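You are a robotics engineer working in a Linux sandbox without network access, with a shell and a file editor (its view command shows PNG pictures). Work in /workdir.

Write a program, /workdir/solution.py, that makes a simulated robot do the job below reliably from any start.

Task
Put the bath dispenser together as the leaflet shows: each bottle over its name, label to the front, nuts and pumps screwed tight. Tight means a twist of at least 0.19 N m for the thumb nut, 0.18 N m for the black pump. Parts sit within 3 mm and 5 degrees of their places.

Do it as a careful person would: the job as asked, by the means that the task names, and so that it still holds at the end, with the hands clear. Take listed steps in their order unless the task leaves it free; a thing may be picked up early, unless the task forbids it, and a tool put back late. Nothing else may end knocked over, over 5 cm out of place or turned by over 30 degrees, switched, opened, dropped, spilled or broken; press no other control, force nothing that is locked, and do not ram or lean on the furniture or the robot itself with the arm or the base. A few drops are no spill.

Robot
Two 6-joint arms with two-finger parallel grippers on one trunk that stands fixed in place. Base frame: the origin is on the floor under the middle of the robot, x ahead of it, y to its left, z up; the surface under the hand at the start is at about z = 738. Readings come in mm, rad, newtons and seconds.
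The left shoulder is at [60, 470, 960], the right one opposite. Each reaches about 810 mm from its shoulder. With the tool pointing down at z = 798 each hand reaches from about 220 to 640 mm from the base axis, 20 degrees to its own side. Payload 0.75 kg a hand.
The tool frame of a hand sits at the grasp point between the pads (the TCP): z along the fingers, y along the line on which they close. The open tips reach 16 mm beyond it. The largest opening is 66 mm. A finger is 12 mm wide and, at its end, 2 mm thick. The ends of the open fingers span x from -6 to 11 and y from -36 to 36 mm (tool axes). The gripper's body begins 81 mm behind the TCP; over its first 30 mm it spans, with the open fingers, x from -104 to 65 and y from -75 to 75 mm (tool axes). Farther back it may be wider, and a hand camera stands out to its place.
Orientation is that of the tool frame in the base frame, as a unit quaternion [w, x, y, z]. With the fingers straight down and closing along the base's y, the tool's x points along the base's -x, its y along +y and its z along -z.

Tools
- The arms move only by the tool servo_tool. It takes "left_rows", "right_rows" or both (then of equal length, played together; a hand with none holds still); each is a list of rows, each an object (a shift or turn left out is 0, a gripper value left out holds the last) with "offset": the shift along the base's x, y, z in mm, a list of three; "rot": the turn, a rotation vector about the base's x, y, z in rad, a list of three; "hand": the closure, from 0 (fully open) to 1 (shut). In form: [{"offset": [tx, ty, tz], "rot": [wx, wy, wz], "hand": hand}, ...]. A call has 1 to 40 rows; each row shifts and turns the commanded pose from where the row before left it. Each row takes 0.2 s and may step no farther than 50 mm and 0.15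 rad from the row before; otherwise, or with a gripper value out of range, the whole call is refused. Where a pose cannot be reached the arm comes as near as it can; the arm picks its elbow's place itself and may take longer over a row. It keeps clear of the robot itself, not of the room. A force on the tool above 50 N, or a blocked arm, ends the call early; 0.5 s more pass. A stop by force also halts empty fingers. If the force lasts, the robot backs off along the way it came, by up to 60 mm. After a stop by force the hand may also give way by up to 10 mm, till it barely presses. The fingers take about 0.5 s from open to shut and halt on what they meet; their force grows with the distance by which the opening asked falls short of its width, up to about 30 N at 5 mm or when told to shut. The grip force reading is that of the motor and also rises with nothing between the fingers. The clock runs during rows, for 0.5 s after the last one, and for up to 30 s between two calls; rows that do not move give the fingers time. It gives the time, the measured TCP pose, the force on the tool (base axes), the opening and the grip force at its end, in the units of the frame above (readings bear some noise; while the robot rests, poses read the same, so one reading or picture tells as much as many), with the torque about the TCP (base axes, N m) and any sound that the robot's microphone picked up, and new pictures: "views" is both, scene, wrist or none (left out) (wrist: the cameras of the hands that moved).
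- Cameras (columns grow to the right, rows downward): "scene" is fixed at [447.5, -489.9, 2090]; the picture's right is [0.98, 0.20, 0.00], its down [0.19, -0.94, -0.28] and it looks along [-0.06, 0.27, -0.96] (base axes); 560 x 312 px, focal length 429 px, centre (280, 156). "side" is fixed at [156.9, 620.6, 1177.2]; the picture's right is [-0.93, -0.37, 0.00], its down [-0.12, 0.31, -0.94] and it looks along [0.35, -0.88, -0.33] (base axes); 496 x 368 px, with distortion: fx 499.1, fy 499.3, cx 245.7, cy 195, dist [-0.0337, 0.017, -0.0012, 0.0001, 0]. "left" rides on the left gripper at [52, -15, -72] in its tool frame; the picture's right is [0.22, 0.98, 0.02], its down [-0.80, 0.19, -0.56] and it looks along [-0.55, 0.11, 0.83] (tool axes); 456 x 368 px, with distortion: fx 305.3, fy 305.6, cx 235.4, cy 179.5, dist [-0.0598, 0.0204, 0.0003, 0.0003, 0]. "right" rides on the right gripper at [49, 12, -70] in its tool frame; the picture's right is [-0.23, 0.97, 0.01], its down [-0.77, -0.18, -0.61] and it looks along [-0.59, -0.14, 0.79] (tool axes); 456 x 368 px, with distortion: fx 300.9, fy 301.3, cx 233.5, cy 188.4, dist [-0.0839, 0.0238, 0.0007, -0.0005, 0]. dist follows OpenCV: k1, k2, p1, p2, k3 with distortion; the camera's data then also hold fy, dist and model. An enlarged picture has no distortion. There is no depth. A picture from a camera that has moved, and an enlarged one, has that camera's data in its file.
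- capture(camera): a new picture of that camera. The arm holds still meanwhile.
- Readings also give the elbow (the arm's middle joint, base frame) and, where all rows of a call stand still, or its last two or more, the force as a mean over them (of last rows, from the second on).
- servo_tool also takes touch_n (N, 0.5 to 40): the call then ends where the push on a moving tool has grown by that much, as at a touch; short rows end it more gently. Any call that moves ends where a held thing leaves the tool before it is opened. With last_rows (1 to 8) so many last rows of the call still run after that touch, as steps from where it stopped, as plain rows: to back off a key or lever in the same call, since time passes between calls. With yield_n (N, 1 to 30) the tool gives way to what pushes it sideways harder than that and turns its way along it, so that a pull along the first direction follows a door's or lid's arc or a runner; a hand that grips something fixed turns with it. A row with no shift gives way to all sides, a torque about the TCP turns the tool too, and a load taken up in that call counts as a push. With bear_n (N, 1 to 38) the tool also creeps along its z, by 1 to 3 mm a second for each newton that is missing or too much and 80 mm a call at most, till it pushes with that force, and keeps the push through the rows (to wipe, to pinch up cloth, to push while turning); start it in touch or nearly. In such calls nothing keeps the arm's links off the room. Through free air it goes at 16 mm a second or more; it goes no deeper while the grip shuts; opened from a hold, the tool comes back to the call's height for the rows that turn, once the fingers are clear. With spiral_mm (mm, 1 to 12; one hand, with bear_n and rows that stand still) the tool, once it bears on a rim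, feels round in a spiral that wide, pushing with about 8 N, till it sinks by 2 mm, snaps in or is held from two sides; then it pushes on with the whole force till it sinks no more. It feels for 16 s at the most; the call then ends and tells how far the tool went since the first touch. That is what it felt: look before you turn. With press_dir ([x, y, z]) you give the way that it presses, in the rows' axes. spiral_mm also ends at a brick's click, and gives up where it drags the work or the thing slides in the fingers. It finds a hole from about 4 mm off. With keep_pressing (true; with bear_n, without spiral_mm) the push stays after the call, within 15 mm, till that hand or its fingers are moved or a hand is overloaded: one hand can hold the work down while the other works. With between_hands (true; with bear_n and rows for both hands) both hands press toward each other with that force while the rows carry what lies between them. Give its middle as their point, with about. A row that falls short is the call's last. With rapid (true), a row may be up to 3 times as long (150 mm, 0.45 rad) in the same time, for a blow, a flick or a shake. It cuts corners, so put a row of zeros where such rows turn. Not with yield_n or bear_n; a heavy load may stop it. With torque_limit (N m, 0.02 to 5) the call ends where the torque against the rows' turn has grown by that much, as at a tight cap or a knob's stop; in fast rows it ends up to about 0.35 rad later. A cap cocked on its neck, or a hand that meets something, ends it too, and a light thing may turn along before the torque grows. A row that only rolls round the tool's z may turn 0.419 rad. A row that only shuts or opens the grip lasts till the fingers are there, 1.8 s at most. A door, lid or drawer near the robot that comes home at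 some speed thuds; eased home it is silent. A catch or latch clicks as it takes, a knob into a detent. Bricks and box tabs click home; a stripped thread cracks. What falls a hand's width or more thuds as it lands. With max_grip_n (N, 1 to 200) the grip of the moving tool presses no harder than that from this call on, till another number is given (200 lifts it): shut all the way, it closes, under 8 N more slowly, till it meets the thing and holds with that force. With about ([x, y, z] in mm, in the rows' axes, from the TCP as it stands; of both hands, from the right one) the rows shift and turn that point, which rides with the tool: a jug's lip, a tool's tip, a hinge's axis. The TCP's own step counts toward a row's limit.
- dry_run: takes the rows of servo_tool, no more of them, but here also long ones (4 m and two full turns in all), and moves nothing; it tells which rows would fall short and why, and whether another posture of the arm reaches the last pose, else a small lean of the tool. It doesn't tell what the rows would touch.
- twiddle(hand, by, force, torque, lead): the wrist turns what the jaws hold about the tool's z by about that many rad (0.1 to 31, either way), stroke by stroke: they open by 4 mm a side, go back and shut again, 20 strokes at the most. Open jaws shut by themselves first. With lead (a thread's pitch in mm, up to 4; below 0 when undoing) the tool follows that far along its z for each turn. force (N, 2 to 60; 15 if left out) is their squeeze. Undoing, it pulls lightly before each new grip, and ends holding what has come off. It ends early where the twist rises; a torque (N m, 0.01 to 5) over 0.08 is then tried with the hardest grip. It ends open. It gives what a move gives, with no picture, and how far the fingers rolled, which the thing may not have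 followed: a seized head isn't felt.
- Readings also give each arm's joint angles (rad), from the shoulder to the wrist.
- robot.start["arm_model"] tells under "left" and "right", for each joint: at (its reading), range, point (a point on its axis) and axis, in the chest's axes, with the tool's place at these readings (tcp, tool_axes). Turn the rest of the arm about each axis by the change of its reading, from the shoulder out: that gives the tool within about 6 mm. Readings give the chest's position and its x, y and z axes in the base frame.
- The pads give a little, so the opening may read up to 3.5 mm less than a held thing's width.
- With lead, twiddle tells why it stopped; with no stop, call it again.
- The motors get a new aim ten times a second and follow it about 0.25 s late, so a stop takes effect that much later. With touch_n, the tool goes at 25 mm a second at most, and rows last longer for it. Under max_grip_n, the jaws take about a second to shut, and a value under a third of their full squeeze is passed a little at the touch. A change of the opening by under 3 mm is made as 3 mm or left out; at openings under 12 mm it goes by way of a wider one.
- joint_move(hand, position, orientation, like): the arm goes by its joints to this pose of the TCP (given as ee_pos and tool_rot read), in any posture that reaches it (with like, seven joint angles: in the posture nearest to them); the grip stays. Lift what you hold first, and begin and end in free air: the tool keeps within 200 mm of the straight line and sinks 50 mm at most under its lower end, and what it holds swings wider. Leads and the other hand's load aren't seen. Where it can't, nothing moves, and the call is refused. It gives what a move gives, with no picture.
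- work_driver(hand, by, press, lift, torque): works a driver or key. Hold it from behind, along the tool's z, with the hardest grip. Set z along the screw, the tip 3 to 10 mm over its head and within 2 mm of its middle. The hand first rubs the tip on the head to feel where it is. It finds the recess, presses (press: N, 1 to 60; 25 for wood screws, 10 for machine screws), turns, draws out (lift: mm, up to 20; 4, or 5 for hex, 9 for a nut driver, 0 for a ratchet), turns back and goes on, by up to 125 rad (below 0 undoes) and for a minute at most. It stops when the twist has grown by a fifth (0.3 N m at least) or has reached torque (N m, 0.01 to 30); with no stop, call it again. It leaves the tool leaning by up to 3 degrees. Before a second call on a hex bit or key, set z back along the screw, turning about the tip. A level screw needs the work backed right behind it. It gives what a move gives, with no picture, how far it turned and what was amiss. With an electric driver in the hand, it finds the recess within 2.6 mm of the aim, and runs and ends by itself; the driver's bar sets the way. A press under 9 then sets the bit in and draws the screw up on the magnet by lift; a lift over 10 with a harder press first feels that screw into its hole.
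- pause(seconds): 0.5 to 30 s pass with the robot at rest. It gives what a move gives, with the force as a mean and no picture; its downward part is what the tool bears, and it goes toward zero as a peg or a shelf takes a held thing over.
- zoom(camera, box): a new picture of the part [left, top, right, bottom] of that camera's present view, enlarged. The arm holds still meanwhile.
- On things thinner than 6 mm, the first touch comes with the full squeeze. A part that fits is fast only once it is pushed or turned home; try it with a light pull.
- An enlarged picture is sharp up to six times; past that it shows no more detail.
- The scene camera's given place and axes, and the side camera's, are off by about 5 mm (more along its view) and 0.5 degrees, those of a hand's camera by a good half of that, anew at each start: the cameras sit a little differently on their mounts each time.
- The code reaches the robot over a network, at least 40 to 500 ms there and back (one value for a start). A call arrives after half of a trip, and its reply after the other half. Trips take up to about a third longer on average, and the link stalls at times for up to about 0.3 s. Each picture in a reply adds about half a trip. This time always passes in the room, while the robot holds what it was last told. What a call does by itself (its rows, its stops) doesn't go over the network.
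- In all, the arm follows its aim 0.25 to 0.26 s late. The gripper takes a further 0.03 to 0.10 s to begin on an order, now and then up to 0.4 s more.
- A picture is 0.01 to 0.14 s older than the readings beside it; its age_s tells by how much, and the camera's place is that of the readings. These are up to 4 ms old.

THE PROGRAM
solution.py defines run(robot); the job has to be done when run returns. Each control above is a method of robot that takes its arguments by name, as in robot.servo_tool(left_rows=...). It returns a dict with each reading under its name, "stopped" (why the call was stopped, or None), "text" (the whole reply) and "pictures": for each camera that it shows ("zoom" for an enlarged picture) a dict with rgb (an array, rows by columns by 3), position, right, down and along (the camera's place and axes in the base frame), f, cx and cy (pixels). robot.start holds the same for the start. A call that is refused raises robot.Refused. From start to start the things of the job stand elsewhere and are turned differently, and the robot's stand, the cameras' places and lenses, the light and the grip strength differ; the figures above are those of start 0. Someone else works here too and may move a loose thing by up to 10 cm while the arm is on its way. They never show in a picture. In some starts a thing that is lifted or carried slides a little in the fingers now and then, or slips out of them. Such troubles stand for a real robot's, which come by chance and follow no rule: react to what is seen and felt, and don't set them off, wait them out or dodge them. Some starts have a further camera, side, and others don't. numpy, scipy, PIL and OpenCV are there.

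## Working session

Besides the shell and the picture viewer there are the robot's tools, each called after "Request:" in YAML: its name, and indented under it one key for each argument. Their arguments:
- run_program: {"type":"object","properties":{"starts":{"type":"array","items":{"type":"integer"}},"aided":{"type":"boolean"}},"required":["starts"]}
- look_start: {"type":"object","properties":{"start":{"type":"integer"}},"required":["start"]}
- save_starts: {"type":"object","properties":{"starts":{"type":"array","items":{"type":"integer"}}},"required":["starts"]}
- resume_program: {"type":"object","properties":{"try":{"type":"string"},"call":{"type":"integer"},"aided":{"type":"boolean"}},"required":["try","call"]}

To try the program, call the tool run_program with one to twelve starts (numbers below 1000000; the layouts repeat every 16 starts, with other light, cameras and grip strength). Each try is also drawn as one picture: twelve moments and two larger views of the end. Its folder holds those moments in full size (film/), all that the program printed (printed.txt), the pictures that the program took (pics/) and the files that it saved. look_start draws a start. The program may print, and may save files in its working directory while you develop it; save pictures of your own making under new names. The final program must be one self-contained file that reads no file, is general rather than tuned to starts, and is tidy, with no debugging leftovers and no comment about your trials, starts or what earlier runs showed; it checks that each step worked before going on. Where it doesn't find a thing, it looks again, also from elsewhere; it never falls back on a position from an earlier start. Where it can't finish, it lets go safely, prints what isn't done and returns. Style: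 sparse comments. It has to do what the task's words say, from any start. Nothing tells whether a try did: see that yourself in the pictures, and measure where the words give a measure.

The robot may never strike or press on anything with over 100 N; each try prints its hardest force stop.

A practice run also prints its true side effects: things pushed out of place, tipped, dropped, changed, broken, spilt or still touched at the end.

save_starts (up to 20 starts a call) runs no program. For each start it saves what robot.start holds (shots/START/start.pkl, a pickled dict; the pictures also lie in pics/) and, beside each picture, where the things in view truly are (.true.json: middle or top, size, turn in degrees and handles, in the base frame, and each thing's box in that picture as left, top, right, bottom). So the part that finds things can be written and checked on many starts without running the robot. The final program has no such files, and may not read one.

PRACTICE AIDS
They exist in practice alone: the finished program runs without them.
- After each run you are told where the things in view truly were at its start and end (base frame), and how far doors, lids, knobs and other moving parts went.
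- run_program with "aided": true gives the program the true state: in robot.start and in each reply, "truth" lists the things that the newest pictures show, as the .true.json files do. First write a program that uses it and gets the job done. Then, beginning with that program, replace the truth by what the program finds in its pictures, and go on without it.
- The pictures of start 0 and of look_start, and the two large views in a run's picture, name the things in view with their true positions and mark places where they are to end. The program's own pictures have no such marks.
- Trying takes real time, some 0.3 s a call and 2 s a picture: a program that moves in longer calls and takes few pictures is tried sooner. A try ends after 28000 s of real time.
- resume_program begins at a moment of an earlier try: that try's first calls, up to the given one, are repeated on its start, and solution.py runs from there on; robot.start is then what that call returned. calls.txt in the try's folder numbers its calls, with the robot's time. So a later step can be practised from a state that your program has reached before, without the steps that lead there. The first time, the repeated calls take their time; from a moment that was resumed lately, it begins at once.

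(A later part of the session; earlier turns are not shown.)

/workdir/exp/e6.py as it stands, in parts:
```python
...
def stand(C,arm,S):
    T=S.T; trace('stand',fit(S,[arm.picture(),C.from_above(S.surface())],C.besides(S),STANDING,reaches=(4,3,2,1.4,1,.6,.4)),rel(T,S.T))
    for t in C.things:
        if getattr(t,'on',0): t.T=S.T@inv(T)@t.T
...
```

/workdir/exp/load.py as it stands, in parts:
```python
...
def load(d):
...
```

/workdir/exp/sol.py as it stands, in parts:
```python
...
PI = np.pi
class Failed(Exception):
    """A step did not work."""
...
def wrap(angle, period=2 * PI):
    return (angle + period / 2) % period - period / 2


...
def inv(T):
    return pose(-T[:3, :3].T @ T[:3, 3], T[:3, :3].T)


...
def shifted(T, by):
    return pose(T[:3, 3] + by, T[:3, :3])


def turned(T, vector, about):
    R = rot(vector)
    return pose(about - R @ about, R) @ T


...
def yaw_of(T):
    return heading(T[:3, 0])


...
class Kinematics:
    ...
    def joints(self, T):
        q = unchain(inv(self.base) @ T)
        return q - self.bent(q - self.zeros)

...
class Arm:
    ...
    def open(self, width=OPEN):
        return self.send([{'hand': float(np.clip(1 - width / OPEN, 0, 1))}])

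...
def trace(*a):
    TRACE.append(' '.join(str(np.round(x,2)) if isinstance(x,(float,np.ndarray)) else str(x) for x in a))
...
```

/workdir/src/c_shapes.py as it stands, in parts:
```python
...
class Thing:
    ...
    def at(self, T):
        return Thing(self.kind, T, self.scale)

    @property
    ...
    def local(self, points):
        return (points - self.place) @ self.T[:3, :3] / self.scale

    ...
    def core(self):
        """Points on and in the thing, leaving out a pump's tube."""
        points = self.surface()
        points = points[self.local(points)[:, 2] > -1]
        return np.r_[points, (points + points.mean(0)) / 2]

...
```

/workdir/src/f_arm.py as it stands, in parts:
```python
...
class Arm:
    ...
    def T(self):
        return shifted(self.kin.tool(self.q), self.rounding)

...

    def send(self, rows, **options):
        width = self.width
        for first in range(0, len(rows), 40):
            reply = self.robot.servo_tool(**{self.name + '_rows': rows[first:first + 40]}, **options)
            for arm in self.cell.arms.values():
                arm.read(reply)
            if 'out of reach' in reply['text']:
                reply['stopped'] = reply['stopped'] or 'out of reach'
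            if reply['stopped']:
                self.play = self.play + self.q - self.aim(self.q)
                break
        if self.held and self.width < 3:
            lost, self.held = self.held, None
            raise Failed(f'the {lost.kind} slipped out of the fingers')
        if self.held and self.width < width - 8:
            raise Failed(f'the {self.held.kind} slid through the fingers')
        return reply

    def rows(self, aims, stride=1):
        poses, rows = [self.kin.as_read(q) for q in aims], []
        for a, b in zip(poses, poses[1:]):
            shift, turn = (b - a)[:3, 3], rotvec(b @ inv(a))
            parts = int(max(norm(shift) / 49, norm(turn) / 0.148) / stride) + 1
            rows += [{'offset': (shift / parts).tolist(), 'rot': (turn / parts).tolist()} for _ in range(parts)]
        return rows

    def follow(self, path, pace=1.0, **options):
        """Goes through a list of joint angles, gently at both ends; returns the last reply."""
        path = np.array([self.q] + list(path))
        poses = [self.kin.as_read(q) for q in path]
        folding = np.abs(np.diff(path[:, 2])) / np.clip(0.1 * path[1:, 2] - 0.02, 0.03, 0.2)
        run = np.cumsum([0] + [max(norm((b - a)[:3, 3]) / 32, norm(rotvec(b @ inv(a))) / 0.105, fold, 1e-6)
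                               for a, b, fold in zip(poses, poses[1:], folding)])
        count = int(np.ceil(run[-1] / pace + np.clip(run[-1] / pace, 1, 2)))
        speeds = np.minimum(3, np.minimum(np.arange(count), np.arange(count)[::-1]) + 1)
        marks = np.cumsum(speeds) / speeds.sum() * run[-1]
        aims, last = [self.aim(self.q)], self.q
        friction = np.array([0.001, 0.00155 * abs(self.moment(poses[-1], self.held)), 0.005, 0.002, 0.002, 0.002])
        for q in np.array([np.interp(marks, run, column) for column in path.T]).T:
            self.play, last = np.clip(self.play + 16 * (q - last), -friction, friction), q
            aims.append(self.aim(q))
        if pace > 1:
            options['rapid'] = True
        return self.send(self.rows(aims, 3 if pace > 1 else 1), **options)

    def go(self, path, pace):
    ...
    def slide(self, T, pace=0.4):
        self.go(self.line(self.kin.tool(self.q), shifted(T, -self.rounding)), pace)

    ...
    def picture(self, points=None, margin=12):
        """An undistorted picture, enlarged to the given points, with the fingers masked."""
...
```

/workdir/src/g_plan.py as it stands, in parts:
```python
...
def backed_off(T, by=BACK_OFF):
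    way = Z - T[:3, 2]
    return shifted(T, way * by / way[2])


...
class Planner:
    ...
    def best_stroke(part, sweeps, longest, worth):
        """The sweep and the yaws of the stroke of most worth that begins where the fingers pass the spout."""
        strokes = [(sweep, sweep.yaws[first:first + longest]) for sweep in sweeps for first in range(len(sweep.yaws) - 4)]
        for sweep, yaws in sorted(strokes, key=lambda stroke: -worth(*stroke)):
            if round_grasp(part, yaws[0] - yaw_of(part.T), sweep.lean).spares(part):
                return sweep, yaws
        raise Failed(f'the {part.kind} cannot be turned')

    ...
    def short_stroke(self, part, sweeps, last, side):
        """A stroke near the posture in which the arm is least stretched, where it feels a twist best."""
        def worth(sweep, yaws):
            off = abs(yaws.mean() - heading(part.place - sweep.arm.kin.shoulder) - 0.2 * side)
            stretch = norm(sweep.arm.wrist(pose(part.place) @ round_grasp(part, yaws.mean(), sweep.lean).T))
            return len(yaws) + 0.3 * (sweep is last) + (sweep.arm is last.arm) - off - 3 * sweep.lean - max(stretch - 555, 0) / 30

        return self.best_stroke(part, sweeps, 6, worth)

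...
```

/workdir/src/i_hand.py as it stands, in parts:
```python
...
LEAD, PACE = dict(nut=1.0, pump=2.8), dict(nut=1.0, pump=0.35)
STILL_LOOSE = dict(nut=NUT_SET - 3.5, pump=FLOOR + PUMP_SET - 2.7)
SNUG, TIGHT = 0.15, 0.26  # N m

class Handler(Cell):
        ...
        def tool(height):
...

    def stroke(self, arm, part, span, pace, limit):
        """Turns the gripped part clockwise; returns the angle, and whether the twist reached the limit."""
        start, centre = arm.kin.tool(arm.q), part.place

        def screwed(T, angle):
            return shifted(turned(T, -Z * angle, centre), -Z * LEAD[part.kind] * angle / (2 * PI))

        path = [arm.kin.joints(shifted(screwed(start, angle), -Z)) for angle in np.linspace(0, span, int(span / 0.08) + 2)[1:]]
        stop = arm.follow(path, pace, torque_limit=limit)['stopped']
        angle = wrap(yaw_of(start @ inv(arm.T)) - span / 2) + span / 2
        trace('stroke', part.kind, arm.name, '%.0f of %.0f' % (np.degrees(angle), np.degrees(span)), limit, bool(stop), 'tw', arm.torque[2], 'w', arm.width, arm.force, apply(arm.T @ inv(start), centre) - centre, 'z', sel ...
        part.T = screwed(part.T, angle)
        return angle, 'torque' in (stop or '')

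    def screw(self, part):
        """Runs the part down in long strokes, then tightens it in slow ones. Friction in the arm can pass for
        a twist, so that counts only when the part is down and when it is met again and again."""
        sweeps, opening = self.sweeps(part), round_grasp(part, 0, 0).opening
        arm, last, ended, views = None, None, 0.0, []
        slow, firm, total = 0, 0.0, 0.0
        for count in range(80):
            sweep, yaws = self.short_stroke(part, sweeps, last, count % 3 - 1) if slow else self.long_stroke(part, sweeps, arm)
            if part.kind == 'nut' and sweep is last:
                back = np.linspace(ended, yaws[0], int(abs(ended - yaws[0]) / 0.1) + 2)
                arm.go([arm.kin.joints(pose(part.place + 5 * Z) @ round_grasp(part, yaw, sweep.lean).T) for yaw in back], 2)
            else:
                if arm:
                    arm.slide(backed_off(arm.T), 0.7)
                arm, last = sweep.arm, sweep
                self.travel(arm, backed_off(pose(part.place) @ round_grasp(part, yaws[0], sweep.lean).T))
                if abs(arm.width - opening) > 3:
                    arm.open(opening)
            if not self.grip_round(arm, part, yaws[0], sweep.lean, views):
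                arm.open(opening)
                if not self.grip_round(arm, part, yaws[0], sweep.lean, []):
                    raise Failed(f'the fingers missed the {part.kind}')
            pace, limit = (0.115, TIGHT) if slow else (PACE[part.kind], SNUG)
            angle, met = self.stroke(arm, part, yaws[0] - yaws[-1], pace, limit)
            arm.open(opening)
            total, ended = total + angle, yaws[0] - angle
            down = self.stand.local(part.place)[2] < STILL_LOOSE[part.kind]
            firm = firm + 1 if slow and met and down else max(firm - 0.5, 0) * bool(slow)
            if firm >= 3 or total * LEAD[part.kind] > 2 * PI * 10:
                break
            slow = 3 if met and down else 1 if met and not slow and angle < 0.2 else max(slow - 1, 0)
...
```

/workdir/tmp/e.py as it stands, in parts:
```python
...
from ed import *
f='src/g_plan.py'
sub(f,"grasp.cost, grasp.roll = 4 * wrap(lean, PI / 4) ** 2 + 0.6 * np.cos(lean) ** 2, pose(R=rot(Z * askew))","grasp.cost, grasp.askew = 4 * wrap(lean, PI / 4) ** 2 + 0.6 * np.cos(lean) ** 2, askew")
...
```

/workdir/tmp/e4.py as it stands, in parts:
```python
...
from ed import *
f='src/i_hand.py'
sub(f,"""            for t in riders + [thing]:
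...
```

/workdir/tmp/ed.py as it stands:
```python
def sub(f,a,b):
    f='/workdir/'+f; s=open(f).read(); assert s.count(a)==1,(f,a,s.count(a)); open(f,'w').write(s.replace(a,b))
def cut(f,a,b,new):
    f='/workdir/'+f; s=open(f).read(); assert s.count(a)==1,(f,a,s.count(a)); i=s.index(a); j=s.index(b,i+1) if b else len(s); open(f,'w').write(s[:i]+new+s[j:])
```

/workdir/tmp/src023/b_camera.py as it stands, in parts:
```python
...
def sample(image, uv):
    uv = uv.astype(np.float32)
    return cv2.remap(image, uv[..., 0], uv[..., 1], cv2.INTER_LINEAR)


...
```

```bash
cd /workdir && sed -n 1,200p src/e_find.py
```

```text
# ---------------------------------------------------------------- finding things

class Finder:
    """Slides the outline of a thing, as seen from above, over the edges of a view."""
    CELL, DIRECTIONS = 2, 12
    CORNER, CELLS = np.array([200, -590]), np.array([290, 560])

    def __init__(self, view, table):
        self.view, self.channels, self.maps, self.rim = view, cv2.split(view.smooth(0.7)), {}, 0
        x, y, w, h = cv2.boundingRect(view.flattened(view.valid, self.CORNER, self.CELLS, table, self.CELL)[1].astype(np.uint8))
        low = np.maximum((x - 30, y - 30), 0)
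        self.corner, self.cells = self.CORNER + self.CELL * low, np.minimum((x + w + 30, y + h + 30), self.CELLS) - low

    def edges(self, z):
        if z not in self.maps:
            size, doubled = self.cells + 2 * self.rim, 0
            for channel in self.channels:
                flat, valid = self.view.flattened(channel, self.corner - self.rim * self.CELL, size * self.CELL, z)
                gx, gy = cv2.Sobel(flat, -1, 1, 0, scale=1 / 8), cv2.Sobel(flat, -1, 0, 1, scale=1 / 8)
                doubled += np.dstack([gx * gx - gy * gy, 2 * gx * gy])
            doubled *= (cv2.erode(valid.astype(np.uint8), np.ones((7, 7))) / (norm(doubled) + 25))[..., None]
            doubled = (blur(doubled, 1.3) - 0.7 * blur(doubled, 5))[::self.CELL, ::self.CELL]
            self.maps[z] = [(doubled @ (100 * level(2 * PI * i / self.DIRECTIONS)[:2])).round().astype(np.int8)
                            for i in range(self.DIRECTIONS)]
        return self.maps[z]

    def scores(self, thing):
        eye = thing.place + 3000 * Z
        points, along = thing.outline(eye)
        use = np.flatnonzero(~thing.hides(points, eye) & (np.abs(along[:, 2]) < 0.5))
        use = use[::len(use) // 110 + 1]
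        cells = (points[use, :2] / self.CELL).round().astype(int) + self.rim
        ways = ((heading(along[use].T) / PI + 0.5) * self.DIRECTIONS).round().astype(int) % self.DIRECTIONS
        total = np.zeros(self.cells[::-1], np.int16)
        for (i, j), way, z in zip(cells, ways, 4 * (points[use, 2] / 4).round()):
            total += self.edges(z)[way][j:j + self.cells[1], i:i + self.cells[0]]
        return total / np.float32(100 * len(use))

    def search(self, variants, count, allowed=None):
        """The best places for any of the variants (things at x = y = 0), as pairs of score and thing."""
        best, which = np.full(self.cells[::-1], -1, np.float32), np.zeros(self.cells[::-1], int)
        self.rim = int(max(norm(variant.surface()[:, :2]).max() for variant in variants) / self.CELL) + 12
        for n, variant in enumerate(variants):
            scores = self.scores(variant)
            which[scores > best] = n
            best = np.maximum(best, scores)
        self.maps.clear()
        peaks = np.argwhere(best == cv2.dilate(best, np.ones((11, 11))))
        found = []
        for j, i in sorted(peaks, key=lambda peak: -best[tuple(peak)])[:600]:
            variant = variants[which[j, i]]
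            thing = variant.at(shifted(variant.T, np.r_[self.corner + self.CELL * np.array([i, j]), 0]))
            if allowed is None or allowed(thing):
                found.append((float(best[j, i]), thing))
            if len(found) == count:
                break
        return found


# In degrees: the range and step of the yaws of a standing thing; the tilts and rolls of a fallen one.
YAWS = dict(stand=(180, 1.5), plate=(180, 1.5), block=(180, 2), bottle=(90, 6), nut=(12, 12), pump=(360, 8))
FALLS = dict(bottle=((0, 20, 45, 70, 90, 110), (0, 45)), plate=((0, 15, 25, 38), (-45, 0, 45)),
             nut=((0, 38, 90, 180), (0,)), pump=((0, 30, 60, 90, 115, 180), range(0, 360, 60)))


def standing(kind, z, scale):
    return [Thing(kind, pose(Z * z, rot(Z * yaw)), scale) for yaw in np.radians(np.arange(0, *YAWS[kind]))]


def fallen(part, z, tilt):
    yaws, axis = np.radians(np.arange(0, 360, YAWS[part.kind][1])), X if part.kind == 'plate' else Z
    rolled = [part.resting(rot(Y * np.radians(tilt)) @ rot(axis * np.radians(roll)), z) for roll in FALLS[part.kind][1]]
    return [thing.at(pose(R=rot(Z * yaw)) @ thing.T) for thing in rolled for yaw in yaws]


def nearest_views(thing, views, count=5):
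    points = thing.surface()
    return sorted(views, key=lambda view: -view.shows(points).mean() / norm(view.eye - thing.place))[:count]


def overlaps(thing, others):
    return any(np.mean(a.distance(b.core()) < (1 if a.kind == 'plate' else -4)) > 0.06
               for other in others for a, b in ((thing, other), (other, thing)))


def candidates(finder, variants, count, others, views, spread, allowed=lambda thing: True):
    """Things fitted to the overview, each with a rating, the best first."""
    rated = []
    for score, thing in finder.search(variants, count, lambda t: allowed(t) and not overlaps(t, others)):
        shares = [fit(thing, [finder.view], others, spread, reaches=(3, 2, 1.4, 1))[0]]
        if views:
            shares.append(fit(thing.at(thing.T), nearest_views(thing, views), others, spread / 10, reaches=(2, 1.4, 1))[0])
        rated.append((score + 2 * np.mean(shares), thing))
    return sorted(rated, key=lambda pair: -pair[0])


def find_rest(plate, views, others):
    """The rest, of which only the ends stick out under the plate."""
    def support(rest):
        share, count = fit(rest, views, others, STANDING / 2 + GROWING, reaches=(5, 4, 3, 2, 1.4, 1))
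        return (share - 0.25) * count

    trials = itertools.product((-4, 4), np.arange(-0.6, 0.61, 0.1), (0.97, 1.07, 1.17))
    return max((Thing('rest', plate.T @ pose(Y * y, rot(Z * yaw)), scale) for y, yaw, scale in trials), key=support)


def find_all(overview, views, table):
    """The stand, the parts and what holds them: from the overview, or else from the hands' pictures."""
    things = []

    def take(count, variants, spread=STANDING, **options):
        wanted = len(things) + count
        for view in [overview] + views:
            for rating, thing in candidates(Finder(view, table), variants, count + 5, things, views, spread, **options):
                trace('candidate', view.name, thing.kind, rating, thing.place)  #D
                if rating > (0.95 if view is overview else 1.15) and not overlaps(thing, things):
                    things.append(thing)
                if len(things) == wanted:
                    return things[-1]
        raise Failed(f'a {variants[0].kind} was not found')

    stand = take(1, sum([standing('stand', table, k) for k in np.arange(0.88, 1.13, 0.03)], []), STANDING + GROWING)
    fit(stand, [overview] + nearest_views(stand, views, 10), [], STANDING + GROWING, reaches=(2, 1.4, 1, 1))
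    k = stand.scale
    take(3, standing('bottle', table, k))
    plate = take(1, standing('plate', table + REST_TOP, k), STANDING + RISING)
    block = take(1, standing('block', table, k))
    take(3, standing('pump', table + BLOCK_TOP * k, k), allowed=lambda t: np.all(np.abs(block.local(t.place)[:2]) < (95, 12)))
    things.append(find_rest(plate, [overview] + nearest_views(plate, views, 2), things))
    take(2, standing('nut', table, k))
    return things


class Tracker:
    """Finds the whole pose of a part that may have fallen, lie or lean anyhow."""

    def __init__(self, part, others, table):
        self.part, self.others, self.table = part, others, table
        self.random = np.random.default_rng(0)

    def gap(self, thing):
        """How far the thing floats over all that could bear it, or lies in the table."""
        points = thing.surface()
        height = points[:, 2].min() - self.table
        return max(-height, min([height] + [other.distance(points).min() for other in self.others]), 0)

    def discord(self, thing, view):
        """How far the colour at a pose is from the part's own."""
        off = norm(hue_of(thing, view) - self.part.hue) - 0.08 - 0.2 * norm(self.part.hue)
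        return np.clip(2 * off, 0, 0.4) * (view.name == 'scene')

    def clash(self, thing):
        """How much of the thing lies in another one, or is another one."""
        points = thing.core()[::3]
        gaps = np.min([other.distance(points) for other in self.others], 0)
        return max(np.mean(gaps < -4) - 0.2, np.mean(gaps < 2) - 0.55, 0)

    def rated(self, T, views):
        thing = self.part.at(T)
        spread = LOOSE if len(views) > 1 else LOOSE * (1, 1, 0.02, 0.3, 0.3, 1, 1)
        share, count = fit(thing, views, self.others, spread, pose(thing.middle()), (5, 4, 3, 2, 1.4, 1, 0.6))
        floating = max(self.gap(thing) - (3 if len(views) > 1 else 20), 0)
        doubt = 0.01 * floating + self.clash(thing) + self.discord(thing, views[0])
        return share * count / (count + 15 * len(views)) - doubt, thing

    def best(self, poses, views):
        return sorted((self.rated(T, views) for T in poses), key=lambda pair: -pair[0])

    def leads(self, view, searched, heights):
        """Groups of poses that fit the searched part of one view at about the same spot, the likeliest first."""
        finder, found = Finder(searched, self.table), []
        for z, tilt in itertools.product(heights, FALLS[self.part.kind][0]):
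            found += finder.search(fallen(self.part, self.table + z, tilt), 3,
                                   lambda t: self.discord(t, view) < 0.3 and self.clash(t) < 0.4)
        found = self.best([self.part.T, self.part.noted] + [thing.T for _, thing in found], [view])
        while found and found[0][0] > 0.2:
            ray, size = unit(found[0][1].middle() - view.eye), np.ptp(self.part.core(), axis=0).max()
            near = [norm(np.cross(thing.middle() - view.eye, ray)) < 0.5 * size for _, thing in found]
            trace('lead', view.name, found[0][0], found[0][1].middle(), np.degrees(tilt_of(found[0][1].T)), sum(near))  #D
            yield [thing for _, thing in itertools.compress(found, near)][:16]
            found = list(itertools.compress(found, np.logical_not(near)))

    def settled(self, lead, views):
        """The best pose and its rating, from guesses along the first view's line of sight and from shaking them."""
        found = self.best([shifted(t.T, by * unit(t.middle() - views[0].eye)) for t in lead for by in (-14, 0, 14)], views)
        for size in 0.5, 0.3, 0.15, 0.05:
            shaken = [shifted(turned(t.T, self.random.normal(0, size, 3) * 15 / self.radii(t) @ t.T[:3, :3].T, t.middle()),
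                              self.random.normal(0, 3, 3)) for _, t in found[:4] * 5]
            found = sorted(found[:4] + self.best(shaken, views), key=lambda pair: -pair[0])
        rating, thing = found[0]
        for up in Z, -Z:
            if thing.T[:3, 2] @ up > np.cos(1.2 / self.radii(thing).max()):
                thing.T = turned(thing.T, aligning(thing.T[:3, 2], up), thing.middle())
        return rating, thing.T

    @staticmethod
    def radii(thing):
        extent = np.ptp(thing.local(thing.core()), axis=0) / 2
        return np.hypot(np.roll(extent, 1), np.roll(extent, 2))
```

```bash
cd /workdir && sed -n 1,110p src/b_camera.py; cat tmp/ed.py tmp/t.sh tmp/rf.py tmp/ov.py dev.sh
```

```text
# ---------------------------------------------------------------- pictures

def blur(image, sigma):
    return cv2.GaussianBlur(image, (0, 0), sigma)


def sample(image, uv):
    uv = uv.astype(np.float32)
    return cv2.remap(image, uv[..., 0], uv[..., 1], cv2.INTER_LINEAR)


class View:
    """An undistorted picture; T is the best known pose of its camera."""

    def __init__(self, data, arm=None):
        u, _, vt = np.linalg.svd(np.array([data['right'], data['down'], data['along']]).T)
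        self.given = self.T = pose(data['position'], u @ vt)
        self.rgb, self.f = np.asarray(data['rgb']), data['f']
        self.centre = np.array([data['cx'], data['cy']]) - 0.5
        self.valid = np.pad(np.ones(np.array(self.rgb.shape[:2]) - 4, np.uint8), 2)
        self.name, self.q = (arm.name, arm.q) if arm else ('scene', None)

    @property
    def eye(self):
        return self.T[:3, 3]

    def depth(self, points):
        return (points - self.eye) @ self.T[:3, 2]

    def pixels(self, points):
        c = (points - self.eye) @ self.T[:3, :3]
        return self.centre + self.f * c[..., :2] / np.maximum(c[..., 2:], 1.0)

    def shows(self, points):
        uv = self.pixels(np.asarray(points, float)).reshape(1, -1, 2)
        return sample(self.valid, uv)[0] > 0

    def hull(self, points):
        return cv2.convexHull(self.pixels(points).round().astype(np.int32))

    def cover(self, points):
        cv2.fillConvexPoly(self.valid, self.hull(points), 0)

    def cover_balls(self, balls):
        balls = balls[self.depth(balls[:, :3]) > 20]
        for (u, v), r in zip(self.pixels(balls[:, :3]), (balls[:, 3] + 8) * self.f / self.depth(balls[:, :3])):
            cv2.circle(self.valid, (int(u), int(v)), int(r), 0, -1)

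    def box_around(self, points, margin):
        size = np.array(self.valid.shape[::-1], float)
        uv, pad = self.pixels(points), margin * self.f / np.maximum(self.depth(points), 60)[:, None]
        low, high = np.clip((uv - pad).min(0), 0, size), np.clip((uv + pad).max(0), 0, size)
        part = size * np.clip(((high - low) / size).max(), 1 / 6, 1)
        corner = np.clip((low + high - part) / 2, 0, size - part)
        return np.r_[corner, np.minimum(corner + part, size)]

    def smooth(self, sigma, window=np.s_[:]):
        return blur(16 * np.sqrt(self.rgb[window].astype(np.float32) + 8), max(sigma, 0.7))

    def smooth_at(self, uv, sigma):
        last = np.array(self.valid.shape[::-1]) - 1
        (u, v), (U, V) = np.clip([uv.min((0, 1)) - 3 * sigma - 3, uv.max((0, 1)) + 3 * sigma + 3], 0, last).astype(int)
        return sample(self.smooth(sigma, np.s_[v:V + 1, u:U + 1]), uv - (u, v))

    def colours(self, points):
        return sample(self.rgb, self.pixels(points)[None])[0].astype(float)

    def flattened(self, image, corner, shape, z, step=1.0):
        """The image as seen on the level plane z (rows along y), and where it is valid."""
        K = np.array([[self.f, 0, self.centre[0]], [0, self.f, self.centre[1]], [0, 0, 1]])
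        H = K @ self.T[:3, :3].T @ np.c_[X * step, Y * step, np.r_[corner, z] - self.eye]
        flat, valid = [cv2.warpPerspective(a, H, tuple(shape), flags=cv2.INTER_LINEAR | cv2.WARP_INVERSE_MAP)
                       for a in (image, self.valid.astype(np.float32))]
        ahead = H[2, 0] * np.arange(shape[0]) + H[2, 1] * np.arange(shape[1])[:, None] + H[2, 2] > 0
        return flat, (valid > 0.99) & ahead


def changed(before, after, also):
    """The later view, valid only round what differs from the earlier one and round some sets of points."""
    differs = 0
    for a, b in zip(cv2.split(before.rgb), cv2.split(after.rgb)):
        gain = np.log((blur(b.astype(np.float32), 1.5) + 12) / (blur(a.astype(np.float32), 1.5) + 12))
        differs += (gain - np.median(gain[after.valid > 0])) ** 2
    marks = cv2.erode((differs > 0.01) * before.valid * after.valid, np.ones((3, 3)))
    for points in also:
        cv2.fillConvexPoly(marks, after.hull(points), 1)
    view = copy.copy(after)
    view.valid = cv2.dilate(marks, np.ones((25, 25))) * after.valid
    return view


def stitched(tiles):
    """One large view from enlarged pictures of the same camera."""
    f = tiles[0].f
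    spans = np.array([(c - t.centre) * f / t.f for t in tiles for c in (0, np.array(t.valid.shape[::-1]))])
    centre, size = -spans.min(0), tuple(np.ptp(spans, axis=0).astype(int))
    total, count = np.zeros(size[::-1] + (3,), np.float32), np.zeros(size[::-1], np.float32)
    for t in tiles:
        M = np.c_[np.eye(2) * f / t.f, centre - t.centre * f / t.f]
        inside = cv2.warpAffine(t.valid.astype(np.float32), M, size) > 0.99
        total += cv2.warpAffine(t.rgb, M, size, flags=cv2.INTER_CUBIC) * inside[..., None]
        count += inside
    whole = tiles[0]
    whole.rgb = (total / np.maximum(count, 1)[..., None]).round().astype(np.uint8)
    whole.centre, whole.valid = centre, (count > 0).astype(np.uint8)
    return whole


# ---------------------------------------------------------------- calibration on the veins of the table top

def sub(f,a,b):
    f='/workdir/'+f; s=open(f).read(); assert s.count(a)==1,(f,a,s.count(a)); open(f,'w').write(s.replace(a,b))
def cut(f,a,b,new):
    f='/workdir/'+f; s=open(f).read(); assert s.count(a)==1,(f,a,s.count(a)); i=s.index(a); j=s.index(b,i+1) if b else len(s); open(f,'w').write(s[:i]+new+s[j:])
#!/bin/bash
# t.sh run start pattern [width]
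grep -E "$3" /workdir/runs/$1_start$2/trace.txt | sed -E 's/  +/ /g; s/\[ /[/g; s/, / /g; s/\.0\b//g; s/\. / /g' | cut -c1-${4:-170}
import sys; sys.path[:0]=['/workdir/exp','/workdir/tmp']
from off import *; from load import load; from mont import mont
class Run:
    def __init__(s,d):
        s.L=load(d); s.F,s.V=pickle.load(open(f'/workdir/runs/{d}/fits.pkl','rb'))
    def view(s,n):
        v=View(list(s.L[n-1]['pics'].values())[0]); v.T=s.V[n]['T']; v.name=s.V[n]['name']; v.valid=np.unpackbits(s.V[n]['valid'])[:v.valid.size].reshape(v.valid.shape); return v
    def fits(s,n): return [f for f in s.F if f['n']==n]
    def get(s,f): return Thing(f['kind'],f['T'],f['k']),[s.view(n) for n in f['views']],[Thing(k,T,f['k']) for k,T in f['others']]
def draw(v,things,others=[],cols=((0,255,0),(0,0,255),(255,0,0)),up=1):
    im=cv2.resize(v.rgb[:,:,::-1].copy(),None,fx=up,fy=up)
    for t,c in zip(things,cols):
        p,_=seen_edges(v,t,others)
        for u in (v.pixels(p)+.5)*up-.5: cv2.circle(im,tuple(u.round().astype(int)),1,c,-1)
    return im
import sys; sys.path[:0]=['/workdir/exp','/workdir/tmp']
from rf import *
def overviews(R):
    """stitched overviews of a run: list of (call number, view)"""
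    out=[];cur=[]
    T=[v['T'] for v in R.V.values() if v['name']=='scene']
    for e in R.L+[dict(name='x')]:
        if e['name']=='zoom' and e['args']['camera']=='scene': cur.append(e)
        else:
            if len(cur)>5:
                w=[round(c['args']['box'][2]-c['args']['box'][0],2) for c in cur]; m=max(set(w),key=w.count)
                v=stitched([View(c['pics']['zoom']) for c,a in zip(cur,w) if a==m]); v.T=T[-1] if T else v.T; out.append((cur[-1]['n'],v))
            cur=[]
    return out
def flat(v,p,z,half=150,step=.5):
    n=int(2*half/step); return cv2.flip(cv2.transpose(v.flattened(v.rgb,np.array(p[:2])-half,(n,n),z,step)[0]),-1)[:,:,::-1].copy()
#!/bin/bash
cd /workdir && python3 build.py exp/main.py "$@" exp/devrun.py
```

```bash
cd /workdir; cat tmp/st4.py; cat exp/devrun.py | head -70
```

```text
import sys,glob; sys.path[:0]=['/workdir/exp','/workdir/tmp']
from sol import *
A=[]
for d in sorted(glob.glob('/workdir/runs/%s_start*'%sys.argv[1])):
    L=pickle.load(open(d+'/log.pkl','rb'))
    for l in open(d+'/trace.txt'):
        s=l.split()
        if len(s)>9 and s[2]=='stroke':
            n=int(s[0]); h=s[4]; e=L[n-1]; k=n-2
            while L[k]['name']!='servo_tool' or L[k]['args'].get(h+'_rows',[{}])[0].get('hand')!=1.0: k-=1
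            b=L[k]['r']; sd=1 if h=='right' else -1
            def get(r):
                q=np.array(r[h+'_joint angles'])[[0,1,3,4,5,6]]*[sd,1,1,sd,1,sd]; T=chain(q)[0]; M=np.array(r[h+'_ft_torque'])
                P=np.array(r[h+'_ee_pos']); tr=[t for t in r.get('truth',[]) if t['name'].endswith(s[3]) and norm((t['centre']-P)[:2])<25]
                return q,T,M[2],-M@T[:3,2],tr[0]['yaw'] if tr else np.nan
            q0,T0,z0,t0,y0=get(b); q1,T1,z1,t1,y1=get(e['r']); st=e['r']['stopped']
            A.append(dict(d=d[-2:],n=n,kind=s[3],ang=float(s[5]),span=float(s[7]),lim=float(s[8]),row=int(st.split()[3]) if st else 0,lean=np.degrees(np.arccos(-T0[2,2])),z0=z0,t0=t0,z1=z1,t1=t1,true=wrap(y0-y1-float(s[5]),360)+float(s[5]),w0=b[h+'_grip_width'],w1=e['r'][h+'_grip_width']))
pickle.dump(A,open('/workdir/tmp/strokes.pkl','wb'))
if __name__=='__main__':
  for a in A:
    if eval(sys.argv[2],a.copy()): print('{d} {n} {kind} a{ang:.0f} true{true:.0f} row{row} lean{lean:.0f} z {z0:.2f}>{z1:.2f} t {t0:.2f}>{t1:.2f} w {w0} {w1}'.format(**a))
class Rec:
    def __init__(s,robot): s.r=robot; s.start=robot.start; s.log=[]; s.tag=''; s.Refused=robot.Refused; s.t=0
    def __getattr__(s,name):
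        def f(**k):
            r=getattr(s.r,name)(**k); s.t=r.get('t',s.t); s.last=r
            s.log.append(dict(n=len(s.log)+1,name=name,tag=s.tag,args=k,r={a:b for a,b in r.items() if a!='pictures'},pics={a:{c:d for c,d in b.items() if c!='rgb'} for a,b in r.get('pictures',{}).items()}))
            if name!='zoom':
                extra=[l for l in r['text'].splitlines() if not l.startswith(('t:','left_','right_','chest','stops so far','stopped in','left joints','right joints'))]
                if extra or r['stopped']: trace('  !!',r['stopped'],'|',' / '.join(extra)[:300])
            return r
        return f
REC=None
def trace(*a):
    TRACE.append('%d %.0f '%(len(REC.log),REC.t)+' '.join(str(np.round(x,2)) if isinstance(x,(float,np.ndarray)) else str(x) for x in a))
def from_truth(tr,k):
    out=[]
    for t in tr:
        kind=t['name'].split()[-1]
        if kind not in SHAPES: continue
        a=np.radians(t['yaw']); T=pose(np.r_[t['centre'][:2],t['foot_top_z'][0]],rot(Z*a))
        if kind=='pump': T=T@pose([0,7.8*k,TUBE*k],rot(-Z*PI/2))
        o=Thing(kind,T,k); o.name=t['name']; out.append(o)
    return out
def spy(p,size=60,word=None,cam=None):
    P=REC.start['pictures']; cam=cam or ('side' if 'side' in P else 'scene')
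    r=REC.zoom(camera=cam,box=View(P[cam]).box_around(np.array([p]),size).tolist())
    n=sum(bool(e['pics']) for e in REC.log)
    trace('  spy pic#%d'%n,[(t['name'][-8:],t['centre'],t['yaw'],t['tilt'],t['foot_top_z']) for t in r.get('truth',[]) if word and word in t['name'] and norm((t['centre']-p)[:2])<40])
def run(robot):
    global REC
    REC=robot=Rec(robot); t0=time.time()
    try: main(robot)
    except Exception: trace(traceback.format_exc()); print(traceback.format_exc()[-300:])
    finally:
        pickle.dump(robot.log,open('log.pkl','wb')); open('trace.txt','w').write('\n'.join(TRACE)+'\n'); print('real',round(time.time()-t0))
def rel(a,b):
    d=inv(a)@b; return np.r_[d[:3,3],np.degrees(rotvec(d))].round(1)
FITS=[]; VIEWS={}; _vi=View.__init__
def _vi2(s,data,arm=None): _vi(s,data,arm); s.n=len(REC.log) if REC else 0
View.__init__=_vi2
_fit=fit
def fit(thing,views,others,spread,pivot=None,*a,**k):
    T=thing.T; r=_fit(thing,views,others,spread,pivot,*a,**k)
    if len(views)<5 and views[0].valid.size<4e5 and len(a)==0:
        FITS.append(dict(n=len(REC.log),kind=thing.kind,T0=T,T=thing.T,k=thing.scale,others=[(o.kind,o.T) for o in others],spread=spread,pivot=pivot,kw=k,r=r,views=[v.n for v in views]))
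        for v in views: VIEWS[v.n]=dict(T=v.T,name=v.name,valid=np.packbits(v.valid))
    return r
_run=run
def run(robot):
    try: _run(robot)
    finally: pickle.dump((FITS,VIEWS),open('fits.pkl','wb'))
NOTES=[]
def note(part,T,lead,views,others):
    tr=[t for e in REC.log[-12:] for t in e['r'].get('truth',[]) if t['name'].endswith(part.kind)]
    tr=min(tr,key=lambda t:norm(t['centre']-part.at(T).middle())) if tr else None
    trace('  TRUE',tr and (tr['centre'],tr['tilt'],tr['foot_top_z']))
    NOTES.append(dict(n=len(REC.log),kind=part.kind,k=part.scale,hue=part.hue,T=T,lead=[t.T for t in lead],truth=tr,others=[(o.kind,o.T,o.scale) for o in others],views=[(v.n,v.name,v.T,np.packbits(v.valid)) for v in views]))
    pickle.dump(NOTES,open('notes.pkl','wb'))
```

```bash
cd /workdir && python3 tmp/st4.py 025 "d=='51' and (lim>0.2 or row or z1>0.16)" | cut -c1-90; python3 - <<'E'
import pickle,numpy as np
A=pickle.load(open('/workdir/tmp/strokes.pkl','rb'))
for k in 'nut','pump':
    B=[a for a in A if a['kind']==k and a['lim']>.2]
    tw=np.array([min(a['z1'],a['t1']/np.cos(np.radians(a['lean']))) for a in B]); print(k,len(B),np.histogram(tw,np.arange(-.2,.8,.05))[0])
E
```

```text
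51 466 nut a110 true103 row0 lean20 z 0.13>0.19 t 0.04>-0.07 w 23.6 22.6
51 484 nut a110 true110 row0 lean20 z 0.09>0.20 t -0.03>-0.01 w 22.4 22.4
51 502 nut a110 true112 row0 lean20 z 0.04>0.20 t -0.04>0.03 w 23.0 22.6
51 512 nut a110 true110 row0 lean20 z 0.13>0.21 t 0.04>-0.01 w 23.9 23.9
51 522 nut a110 true115 row0 lean20 z -0.10>0.19 t 0.03>-0.06 w 23.2 22.6
51 583 nut a110 true108 row0 lean20 z -0.15>0.18 t -0.05>-0.04 w 23.9 23.8
51 590 nut a110 true116 row0 lean20 z 0.13>0.18 t 0.03>-0.06 w 23.4 22.6
51 599 nut a110 true109 row0 lean20 z -0.10>0.18 t 0.04>-0.07 w 23.9 23.9
51 623 nut a36 true13 row10 lean20 z 0.12>-0.39 t 0.08>-0.24 w 24.1 22.4
51 632 nut a24 true5 row0 lean23 z -0.01>0.18 t -0.04>0.04 w 23.4 23.9
51 641 nut a23 true5 row0 lean22 z 0.11>0.45 t 0.07>0.31 w 23.6 23.2
51 651 nut a25 true1 row0 lean23 z 0.13>0.21 t 0.01>0.02 w 23.4 23.8
51 664 nut a2 true0 row3 lean20 z -0.01>-0.40 t 0.02>-0.19 w 22.6 22.4
51 671 nut a22 true1 row0 lean22 z 0.02>0.36 t 0.02>0.38 w 23.9 22.8
51 679 nut a25 true2 row0 lean24 z 0.09>0.23 t -0.03>0.03 w 23.0 23.9
51 687 nut a6 true0 row14 lean23 z -0.13>-0.02 t -0.13>0.03 w 23.0 22.4
51 697 nut a23 true1 row0 lean21 z -0.05>0.42 t 0.04>0.35 w 24.1 22.6
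51 705 nut a1 true0 row6 lean24 z 0.06>0.10 t -0.06>0.09 w 22.8 23.0
51 715 nut a8 true0 row17 lean23 z -0.07>-0.05 t -0.10>0.04 w 23.0 22.6
51 722 nut a24 true0 row0 lean21 z 0.02>0.41 t -0.08>0.28 w 24.1 22.4
51 732 nut a24 true2 row0 lean24 z 0.12>0.29 t 0.01>0.12 w 22.6 24.1
51 740 nut a9 true0 row16 lean23 z -0.07>0.00 t 0.01>0.04 w 23.4 22.4
51 750 nut a24 true0 row0 lean21 z 0.07>0.15 t -0.01>0.14 w 24.1 22.4
51 758 nut a1 true0 row5 lean24 z 0.04>-0.01 t -0.08>0.07 w 22.4 22.4
51 868 nut a92 true76 row18 lean5 z -0.02>-0.29 t -0.01>-0.28 w 23.9 22.4
51 877 nut a25 true1 row0 lean5 z 0.00>-0.10 t -0.00>-0.09 w 23.9 22.6
51 885 nut a1 true2 row8 lean5 z -0.01>0.01 t -0.01>-0.02 w 22.4 22.4
51 894 nut a22 true1 row0 lean5 z 0.00>0.33 t -0.03>0.36 w 24.1 22.4
51 903 nut a25 true1 row0 lean5 z 0.09>0.01 t 0.07>0.01 w 23.8 23.4
51 910 nut a3 true0 row10 lean5 z -0.03>0.00 t -0.02>-0.04 w 22.6 22.4
51 918 nut a23 true1 row0 lean5 z -0.01>0.26 t -0.04>0.24 w 24.1 22.4
51 927 nut a0 true0 row6 lean5 z -0.03>0.04 t -0.03>0.01 w 23.8 23.8
51 935 nut a4 true0 row12 lean5 z -0.14>0.01 t -0.11>-0.02 w 22.6 22.4
51 944 nut a23 true1 row0 lean5 z 0.02>0.25 t 0.03>0.25 w 24.1 22.4
51 951 nut a2 true0 row9 lean5 z 0.04>-0.05 t 0.01>-0.07 w 23.6 23.8
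51 1019 pump a100 true100 row0 lean30 z 0.10>0.19 t 0.00>-0.05 w 29.8 29.8
51 1031 pump a100 true100 row0 lean31 z -0.18>0.21 t 0.04>-0.06 w 29.8 29.8
51 1054 pump a100 true101 row0 lean31 z -0.09>0.20 t -0.06>-0.09 w 29.3 29.3
51 1067 pump a90 true91 row0 lean25 z 0.15>0.21 t 0.04>-0.08 w 29.8 29.8
51 1078 pump a100 true100 row0 lean32 z 0.21>0.22 t -0.03>-0.13 w 30.0 30.0
51 1087 pump a70 true70 row0 lean34 z -0.01>0.36 t 0.07>0.07 w 30.0 30.0
51 1098 pump a11 true6 row11 lean31 z 0.31>0.00 t 0.06>0.03 w 29.4 29.4
51 1108 pump a1 true0 row4 lean33 z -0.12>0.20 t -0.03>0.10 w 29.8 29.8
51 1117 pump a12 true0 row23 lean33 z 0.25>0.36 t 0.04>0.10 w 29.6 30.2
51 1126 pump a2 true0 row9 lean34 z 0.13>0.12 t 0.04>0.13 w 30.0 30.2
51 1205 pump a75 true75 row0 lean22 z -0.06>0.17 t 0.03>0.01 w 29.8 29.8
51 1218 pump a130 true130 row0 lean11 z -0.02>0.17 t 0.03>0.03 w 30.0 30.0
51 1228 pump a140 true140 row0 lean16 z -0.08>0.18 t 0.02>-0.00 w 29.8 29.8
51 1239 pump a55 true53 row30 lean16 z -0.03>0.01 t -0.05>-0.02 w 29.8 29.8
51 1248 pump a22 true1 row0 lean19 z -0.14>0.43 t -0.01>0.49 w 29.8 29.6
51 1257 pump a-2 true0 row4 lean12 z 0.51>0.49 t 0.45>0.36 w 32.1 31.2
51 1266 pump a0 true0 row8 lean12 z 0.26>0.16 t 0.18>0.05 w 30.2 30.2
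51 1275 pump a-0 true0 row5 lean11 z 0.16>0.09 t 0.16>0.05 w 30.2 30.0
51 1369 pump a16 true15 row12 lean5 z -0.01>0.01 t -0.03>-0.03 w 29.8 29.8
51 1378 pump a1 true1 row7 lean5 z -0.07>0.01 t -0.08>-0.03 w 30.0 30.0
51 1389 pump a0 true0 row5 lean5 z -0.02>0.02 t 0.01>-0.03 w 29.8 29.8
51 1399 pump a0 true0 row7 lean5 z 0.00>0.03 t 0.01>-0.01 w 29.8 29.8
nut 88 [ 1  2  9 34 25  3  1  1  2  1  3  2  1  0  1  0  0  1  0]
pump 73 [ 1  3  5 12 20 15  5  1  0  1  1  5  1  0  0  2  1  0  0]
```

```bash
cd /workdir && cp -r src tmp/src025 && cat > tmp/e1.py <<'E'
import sys; sys.path[:0]=['/workdir/tmp']
from ed import *
f='src/f_arm.py'
cut(f,"    def send(self, rows, **options):","            for arm in self.cell.arms.values():",'''    def twist(self):
        """The torque against a clockwise turn, by the measure in which the joints' friction shows less."""
        return min(self.torque[2], self.torque @ self.T[:3, 2] / self.T[2, 2])

    def send(self, rows, **options):
        width = self.width
        # A torque limit acts about the axis of a call's first row.
        roll = [{'rot': (0.004 * self.T[:3, 2]).tolist()}] if 'torque_limit' in options else []
        for first in range(0, len(rows), 39):
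            reply = self.robot.servo_tool(**{self.name + '_rows': roll + rows[first:first + 39]}, **options)
''')
sub(f,'''    def follow(self, path, pace=1.0, **options):
        """Goes through a list of joint angles, gently at both ends; returns the last reply."""
''','''    def steps(self, path, pace):
        """Rows that go through a list of joint angles, gently at both ends."""
''')
sub(f,'''        if pace > 1:
            options['rapid'] = True
        return self.send(self.rows(aims, 3 if pace > 1 else 1), **options)
''','''        return self.rows(aims, 3 if pace > 1 else 1)

    def follow(self, path, pace=1.0, **options):
        if pace > 1:
            options['rapid'] = True
        return self.send(self.steps(path, pace), **options)
''')
f='src/i_hand.py'
sub(f,"SNUG, TIGHT = 0.15, 0.26  # N m","SNUG, FREE, FIRM, TIGHT = 0.13, 0.17, 0.24, 0.33  # N m as read, with up to 0.14 of friction")
cut(f,"    def stroke(self, arm, part, span, pace, limit):","        sweeps, opening =",'''    def stroke(self, arm, part, span, feeling):
        """Turns the gripped part clockwise, in one go or step by step; returns the angle and the greatest twist."""
        start, centre, twist = arm.kin.tool(arm.q), part.place, 0.0

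        def screwed(T, angle):
            return shifted(turned(T, -Z * angle, centre), -Z * LEAD[part.kind] * angle / (2 * PI))

        path = [arm.kin.joints(shifted(screwed(start, angle), -Z)) for angle in np.linspace(0, span, int(span / 0.08) + 2)[1:]]
        felt = []  #D
        if feeling:
            for row in arm.steps(path, 0.7 * PACE[part.kind]):
                stop, twist = arm.send([row])['stopped'], max(twist, arm.twist())
                felt.append(arm.twist())  #D
                if stop or twist > TIGHT:
                    break
        else:
            stop = arm.follow(path, PACE[part.kind], torque_limit=SNUG)['stopped']
            twist = FIRM if stop else arm.twist()
        angle = wrap(yaw_of(start @ inv(arm.T)) - span / 2) + span / 2
        trace('stroke', part.kind, arm.name, '%.0f of %.0f' % (np.degrees(angle), np.degrees(span)), int(feeling), bool(stop), 'tw', arm.twist(), 'w', arm.width, 'z', self.stand.local(centre)[2], ' '.join('%.0f' % (100 * t) for t in felt))  #D
        part.T = screwed(part.T, angle)
        return angle, twist

    def screw(self, part):
        """Runs the part down in long strokes, then tightens it in short ones while feeling the twist.
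        Where the fingers slip early, or the part still looks high, it takes more strokes to be sure."""
''')
sub(f,"slow, firm, total = 0, 0.0, 0.0","feeling, sure, total = False, 0.0, 0.0")
sub(f,"count % 3 - 1) if slow else","count % 3 - 1) if feeling else")
cut(f,"            pace, limit = (0.115, TIGHT)","",'''            angle, twist = self.stroke(arm, part, yaws[0] - yaws[-1], feeling)
            arm.open(opening)
            total, ended = total + angle, yaws[0] - angle
            down = self.stand.local(part.place)[2] < STILL_LOOSE[part.kind]
            gain = np.interp(twist, (FREE, FIRM, TIGHT), (0.1, 0.35, 1)) * (1 if down else 0.3)
            sure, feeling = (sure + gain) * feeling, twist > FREE
            if sure >= 1 or total * LEAD[part.kind] > 2 * PI * 10:
                break
            views = [arm.picture(part.core())]
        arm.slide(backed_off(arm.T))
        trace('SCREWED', part.kind, sure, total / 2 / PI, self.stand.local(part.place))  #D
        if sure < 1:
            raise Failed(f'the {part.kind} does not get tight')
''')
sub('src/g_plan.py',"return self.best_stroke(part, sweeps, 6, worth)","return self.best_stroke(part, sweeps, 9, worth)")
sub('src/c_shapes.py',"""        return Thing(self.kind, T, self.scale)
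""","""        moved = copy.copy(self)
        moved.T = T
        return moved
""")
sub('src/b_camera.py',"""        return sample(self.valid, uv)[0] > 0
""","""        return sample(self.valid, uv)[0] > 0 if uv.size else np.zeros(0, bool)
""")
E
python3 tmp/e1.py; grep -n "signs +=\|\.noted\|\.scale = \|\.weight" src/*.py | cut -c1-170; tmp/t.sh 025 49 "TROUBLE|File|Error|LEG" 200 | tail -16
```

```text
src/c_shapes.py:112:        self.kind, self.shape, self.T, self.scale = kind, SHAPES[kind], T, scale
src/c_shapes.py:113:        self.weight, self.signs, self.hue, self.noted = WEIGHTS.get(kind, 0) * scale ** 3, np.zeros(4), None, T
src/d_vision.py:63:        thing.T, thing.scale = pivot @ pose(total[:3], rot(total[3:6])) @ held, scale * (1 + total[6])
src/e_find.py:175:        found = self.best([self.part.T, self.part.noted] + [thing.T for _, thing in found], [view])
src/f_arm.py:88:        far_end = 1.13 * T[:3, 2] + (load.weight * (load.place - self.kin.shoulder) / 1000 if load else 0)
src/f_arm.py:94:        return max(self.moment(T, load) - SHOULDER_STRENGTH, 0.0) if load and load.weight else 0.0
src/i_hand.py:61:            thing.signs += label_signs(thing, views, self.besides(thing))
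src/i_hand.py:122:            weight = np.clip(arm.weigh(), part.weight, min(1.3 * part.weight, HEAVIEST))
src/i_hand.py:125:                bottle.weight = weight
src/j_job.py:22:            bottle.signs += label_signs(bottle, [overview] + views, self.besides(bottle))
src/j_job.py:56:        yield overview, changed(self.reference, overview, [part.surface(), part.at(part.noted).surface()]), (0, 40, 80, 120)
src/j_job.py:104:            thing.noted, self.farthest = thing.T, max(self.farthest, thing.surface()[:, 0].max())
327 424 LEG plate right lean 40 w 44.87 [-26.51 0 0.73] [594.27 -76.15 749.47] [476.9 -80.53 861.95] tilt [0 0.] margin 8
 File "solution.py" line 2173 in run
 File "solution.py" line 2119 in run
 File "solution.py" line 2109 in assemble
 File "solution.py" line 2103 in install
 File "solution.py" line 2076 in bring
 File "solution.py" line 2047 in carry
 File "solution.py" line 1799 in lift
 File "solution.py" line 1740 in look_at_load
 File "solution.py" line 1729 in look
 File "solution.py" line 1713 in locate
 File "solution.py" line 2184 in fit
 File "solution.py" line 615 in fit
 File "solution.py" line 578 in seen_edges
 File "solution.py" line 202 in shows
 File "solution.py" line 175 in sample
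```

```bash
cd /workdir && sed -i 's/thing.signs += label_signs/thing.signs = thing.signs + label_signs/' src/i_hand.py && sed -i 's/bottle.signs += label_signs/bottle.signs = label_signs/' src/j_job.py && tmp/t.sh 025 49 "^3[3-9][0-9] " 150 | tail -22; grep -n "def unit" -A3 src/a_geom.py; grep -n "def rot(" -A8 src/a_geom.py;  grep -n "def turned" -A3 src/a_geom.py; grep -n "def inv" -A3 src/a_geom.py; ls runs/025_start49
```

```text
331 435 fit plate 0.53 639 [0.3 -0.2 0.3 -0 -0 -0 ]
331 435 locate plate 0.53 [0.3 -0.2 0.3 -0 -0 -0 ]
334 437 fit plate 0.51 635 [0.1 0.1 0.4 -0 -0 -0 ]
334 437 locate plate 0.51 [0.1 0.1 0.4 -0 -0 -0 ]
334 437 settle 5.3 -12.9
335 439 settle 0.7 -0.8
335 439 settle 3.5 -8.8
336 440 settle 0.4 0.1
337 442 gripped plate 44.5 44.87 [-0.5 -1.1 0.5 0.2 0.1 -0.3]
340 444 fit plate 0.63 591 [0 -0 0.4 0.3 -0 0.3]
340 444 fit plate 0.62 591 [0.1 -0 0.3 0.1 -0 0.3]
340 444 fit plate 0.47 590 [0.3 0.2 -2.3 -0.2 -1.3 0.2]
340 444 fit plate 0.63 591 [0.1 -0 0.4 0.3 -0 0.3]
340 444 fit plate 0.63 591 [0.1 -0 0.4 0.2 0 0.3]
340 444 fit plate 0.49 592 [0.4 -0.1 0.9 0.4 -1.7 0.3]
340 444 fit plate 0.32 584 [-2 0.4 -2.8 0.5 4.1 0.6]
340 444 fit plate 0.24 592 [1.6 1.2 4.2 0.6 -10.7 1 ]
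340 444 fit plate 0.3 564 [-1.2 -0.6 -3.5 -0.4 11.3 -0.7]
340 444 fit plate 0.23 583 [-0.3 0.5 6 0 -17.6 0.2]
340 444 Traceback (most recent call last):
30:def unit(v):
31-    return v / np.maximum(norm(v), 1e-9)[..., None]
32-
33-
46:def rot(vector):
47-    return cv2.Rodrigues(np.asarray(vector, float))[0]
48-
49-
50-def rotvec(R):
51-    return Rotation.from_matrix(R[:3, :3]).as_rotvec()
52-
53-
54-def pose(p=(0, 0, 0), R=np.eye(3)):
72:def turned(T, vector, about):
73-    R = rot(vector)
74-    return pose(about - R @ about, R) @ T
75-
60:def inv(T):
61-    return pose(-T[:3, :3].T @ T[:3, 3], T[:3, :3].T)
62-
63-
calls.txt
film
film.png
fits.pkl
log.pkl
pics
printed.txt
solution.py
trace.txt
```

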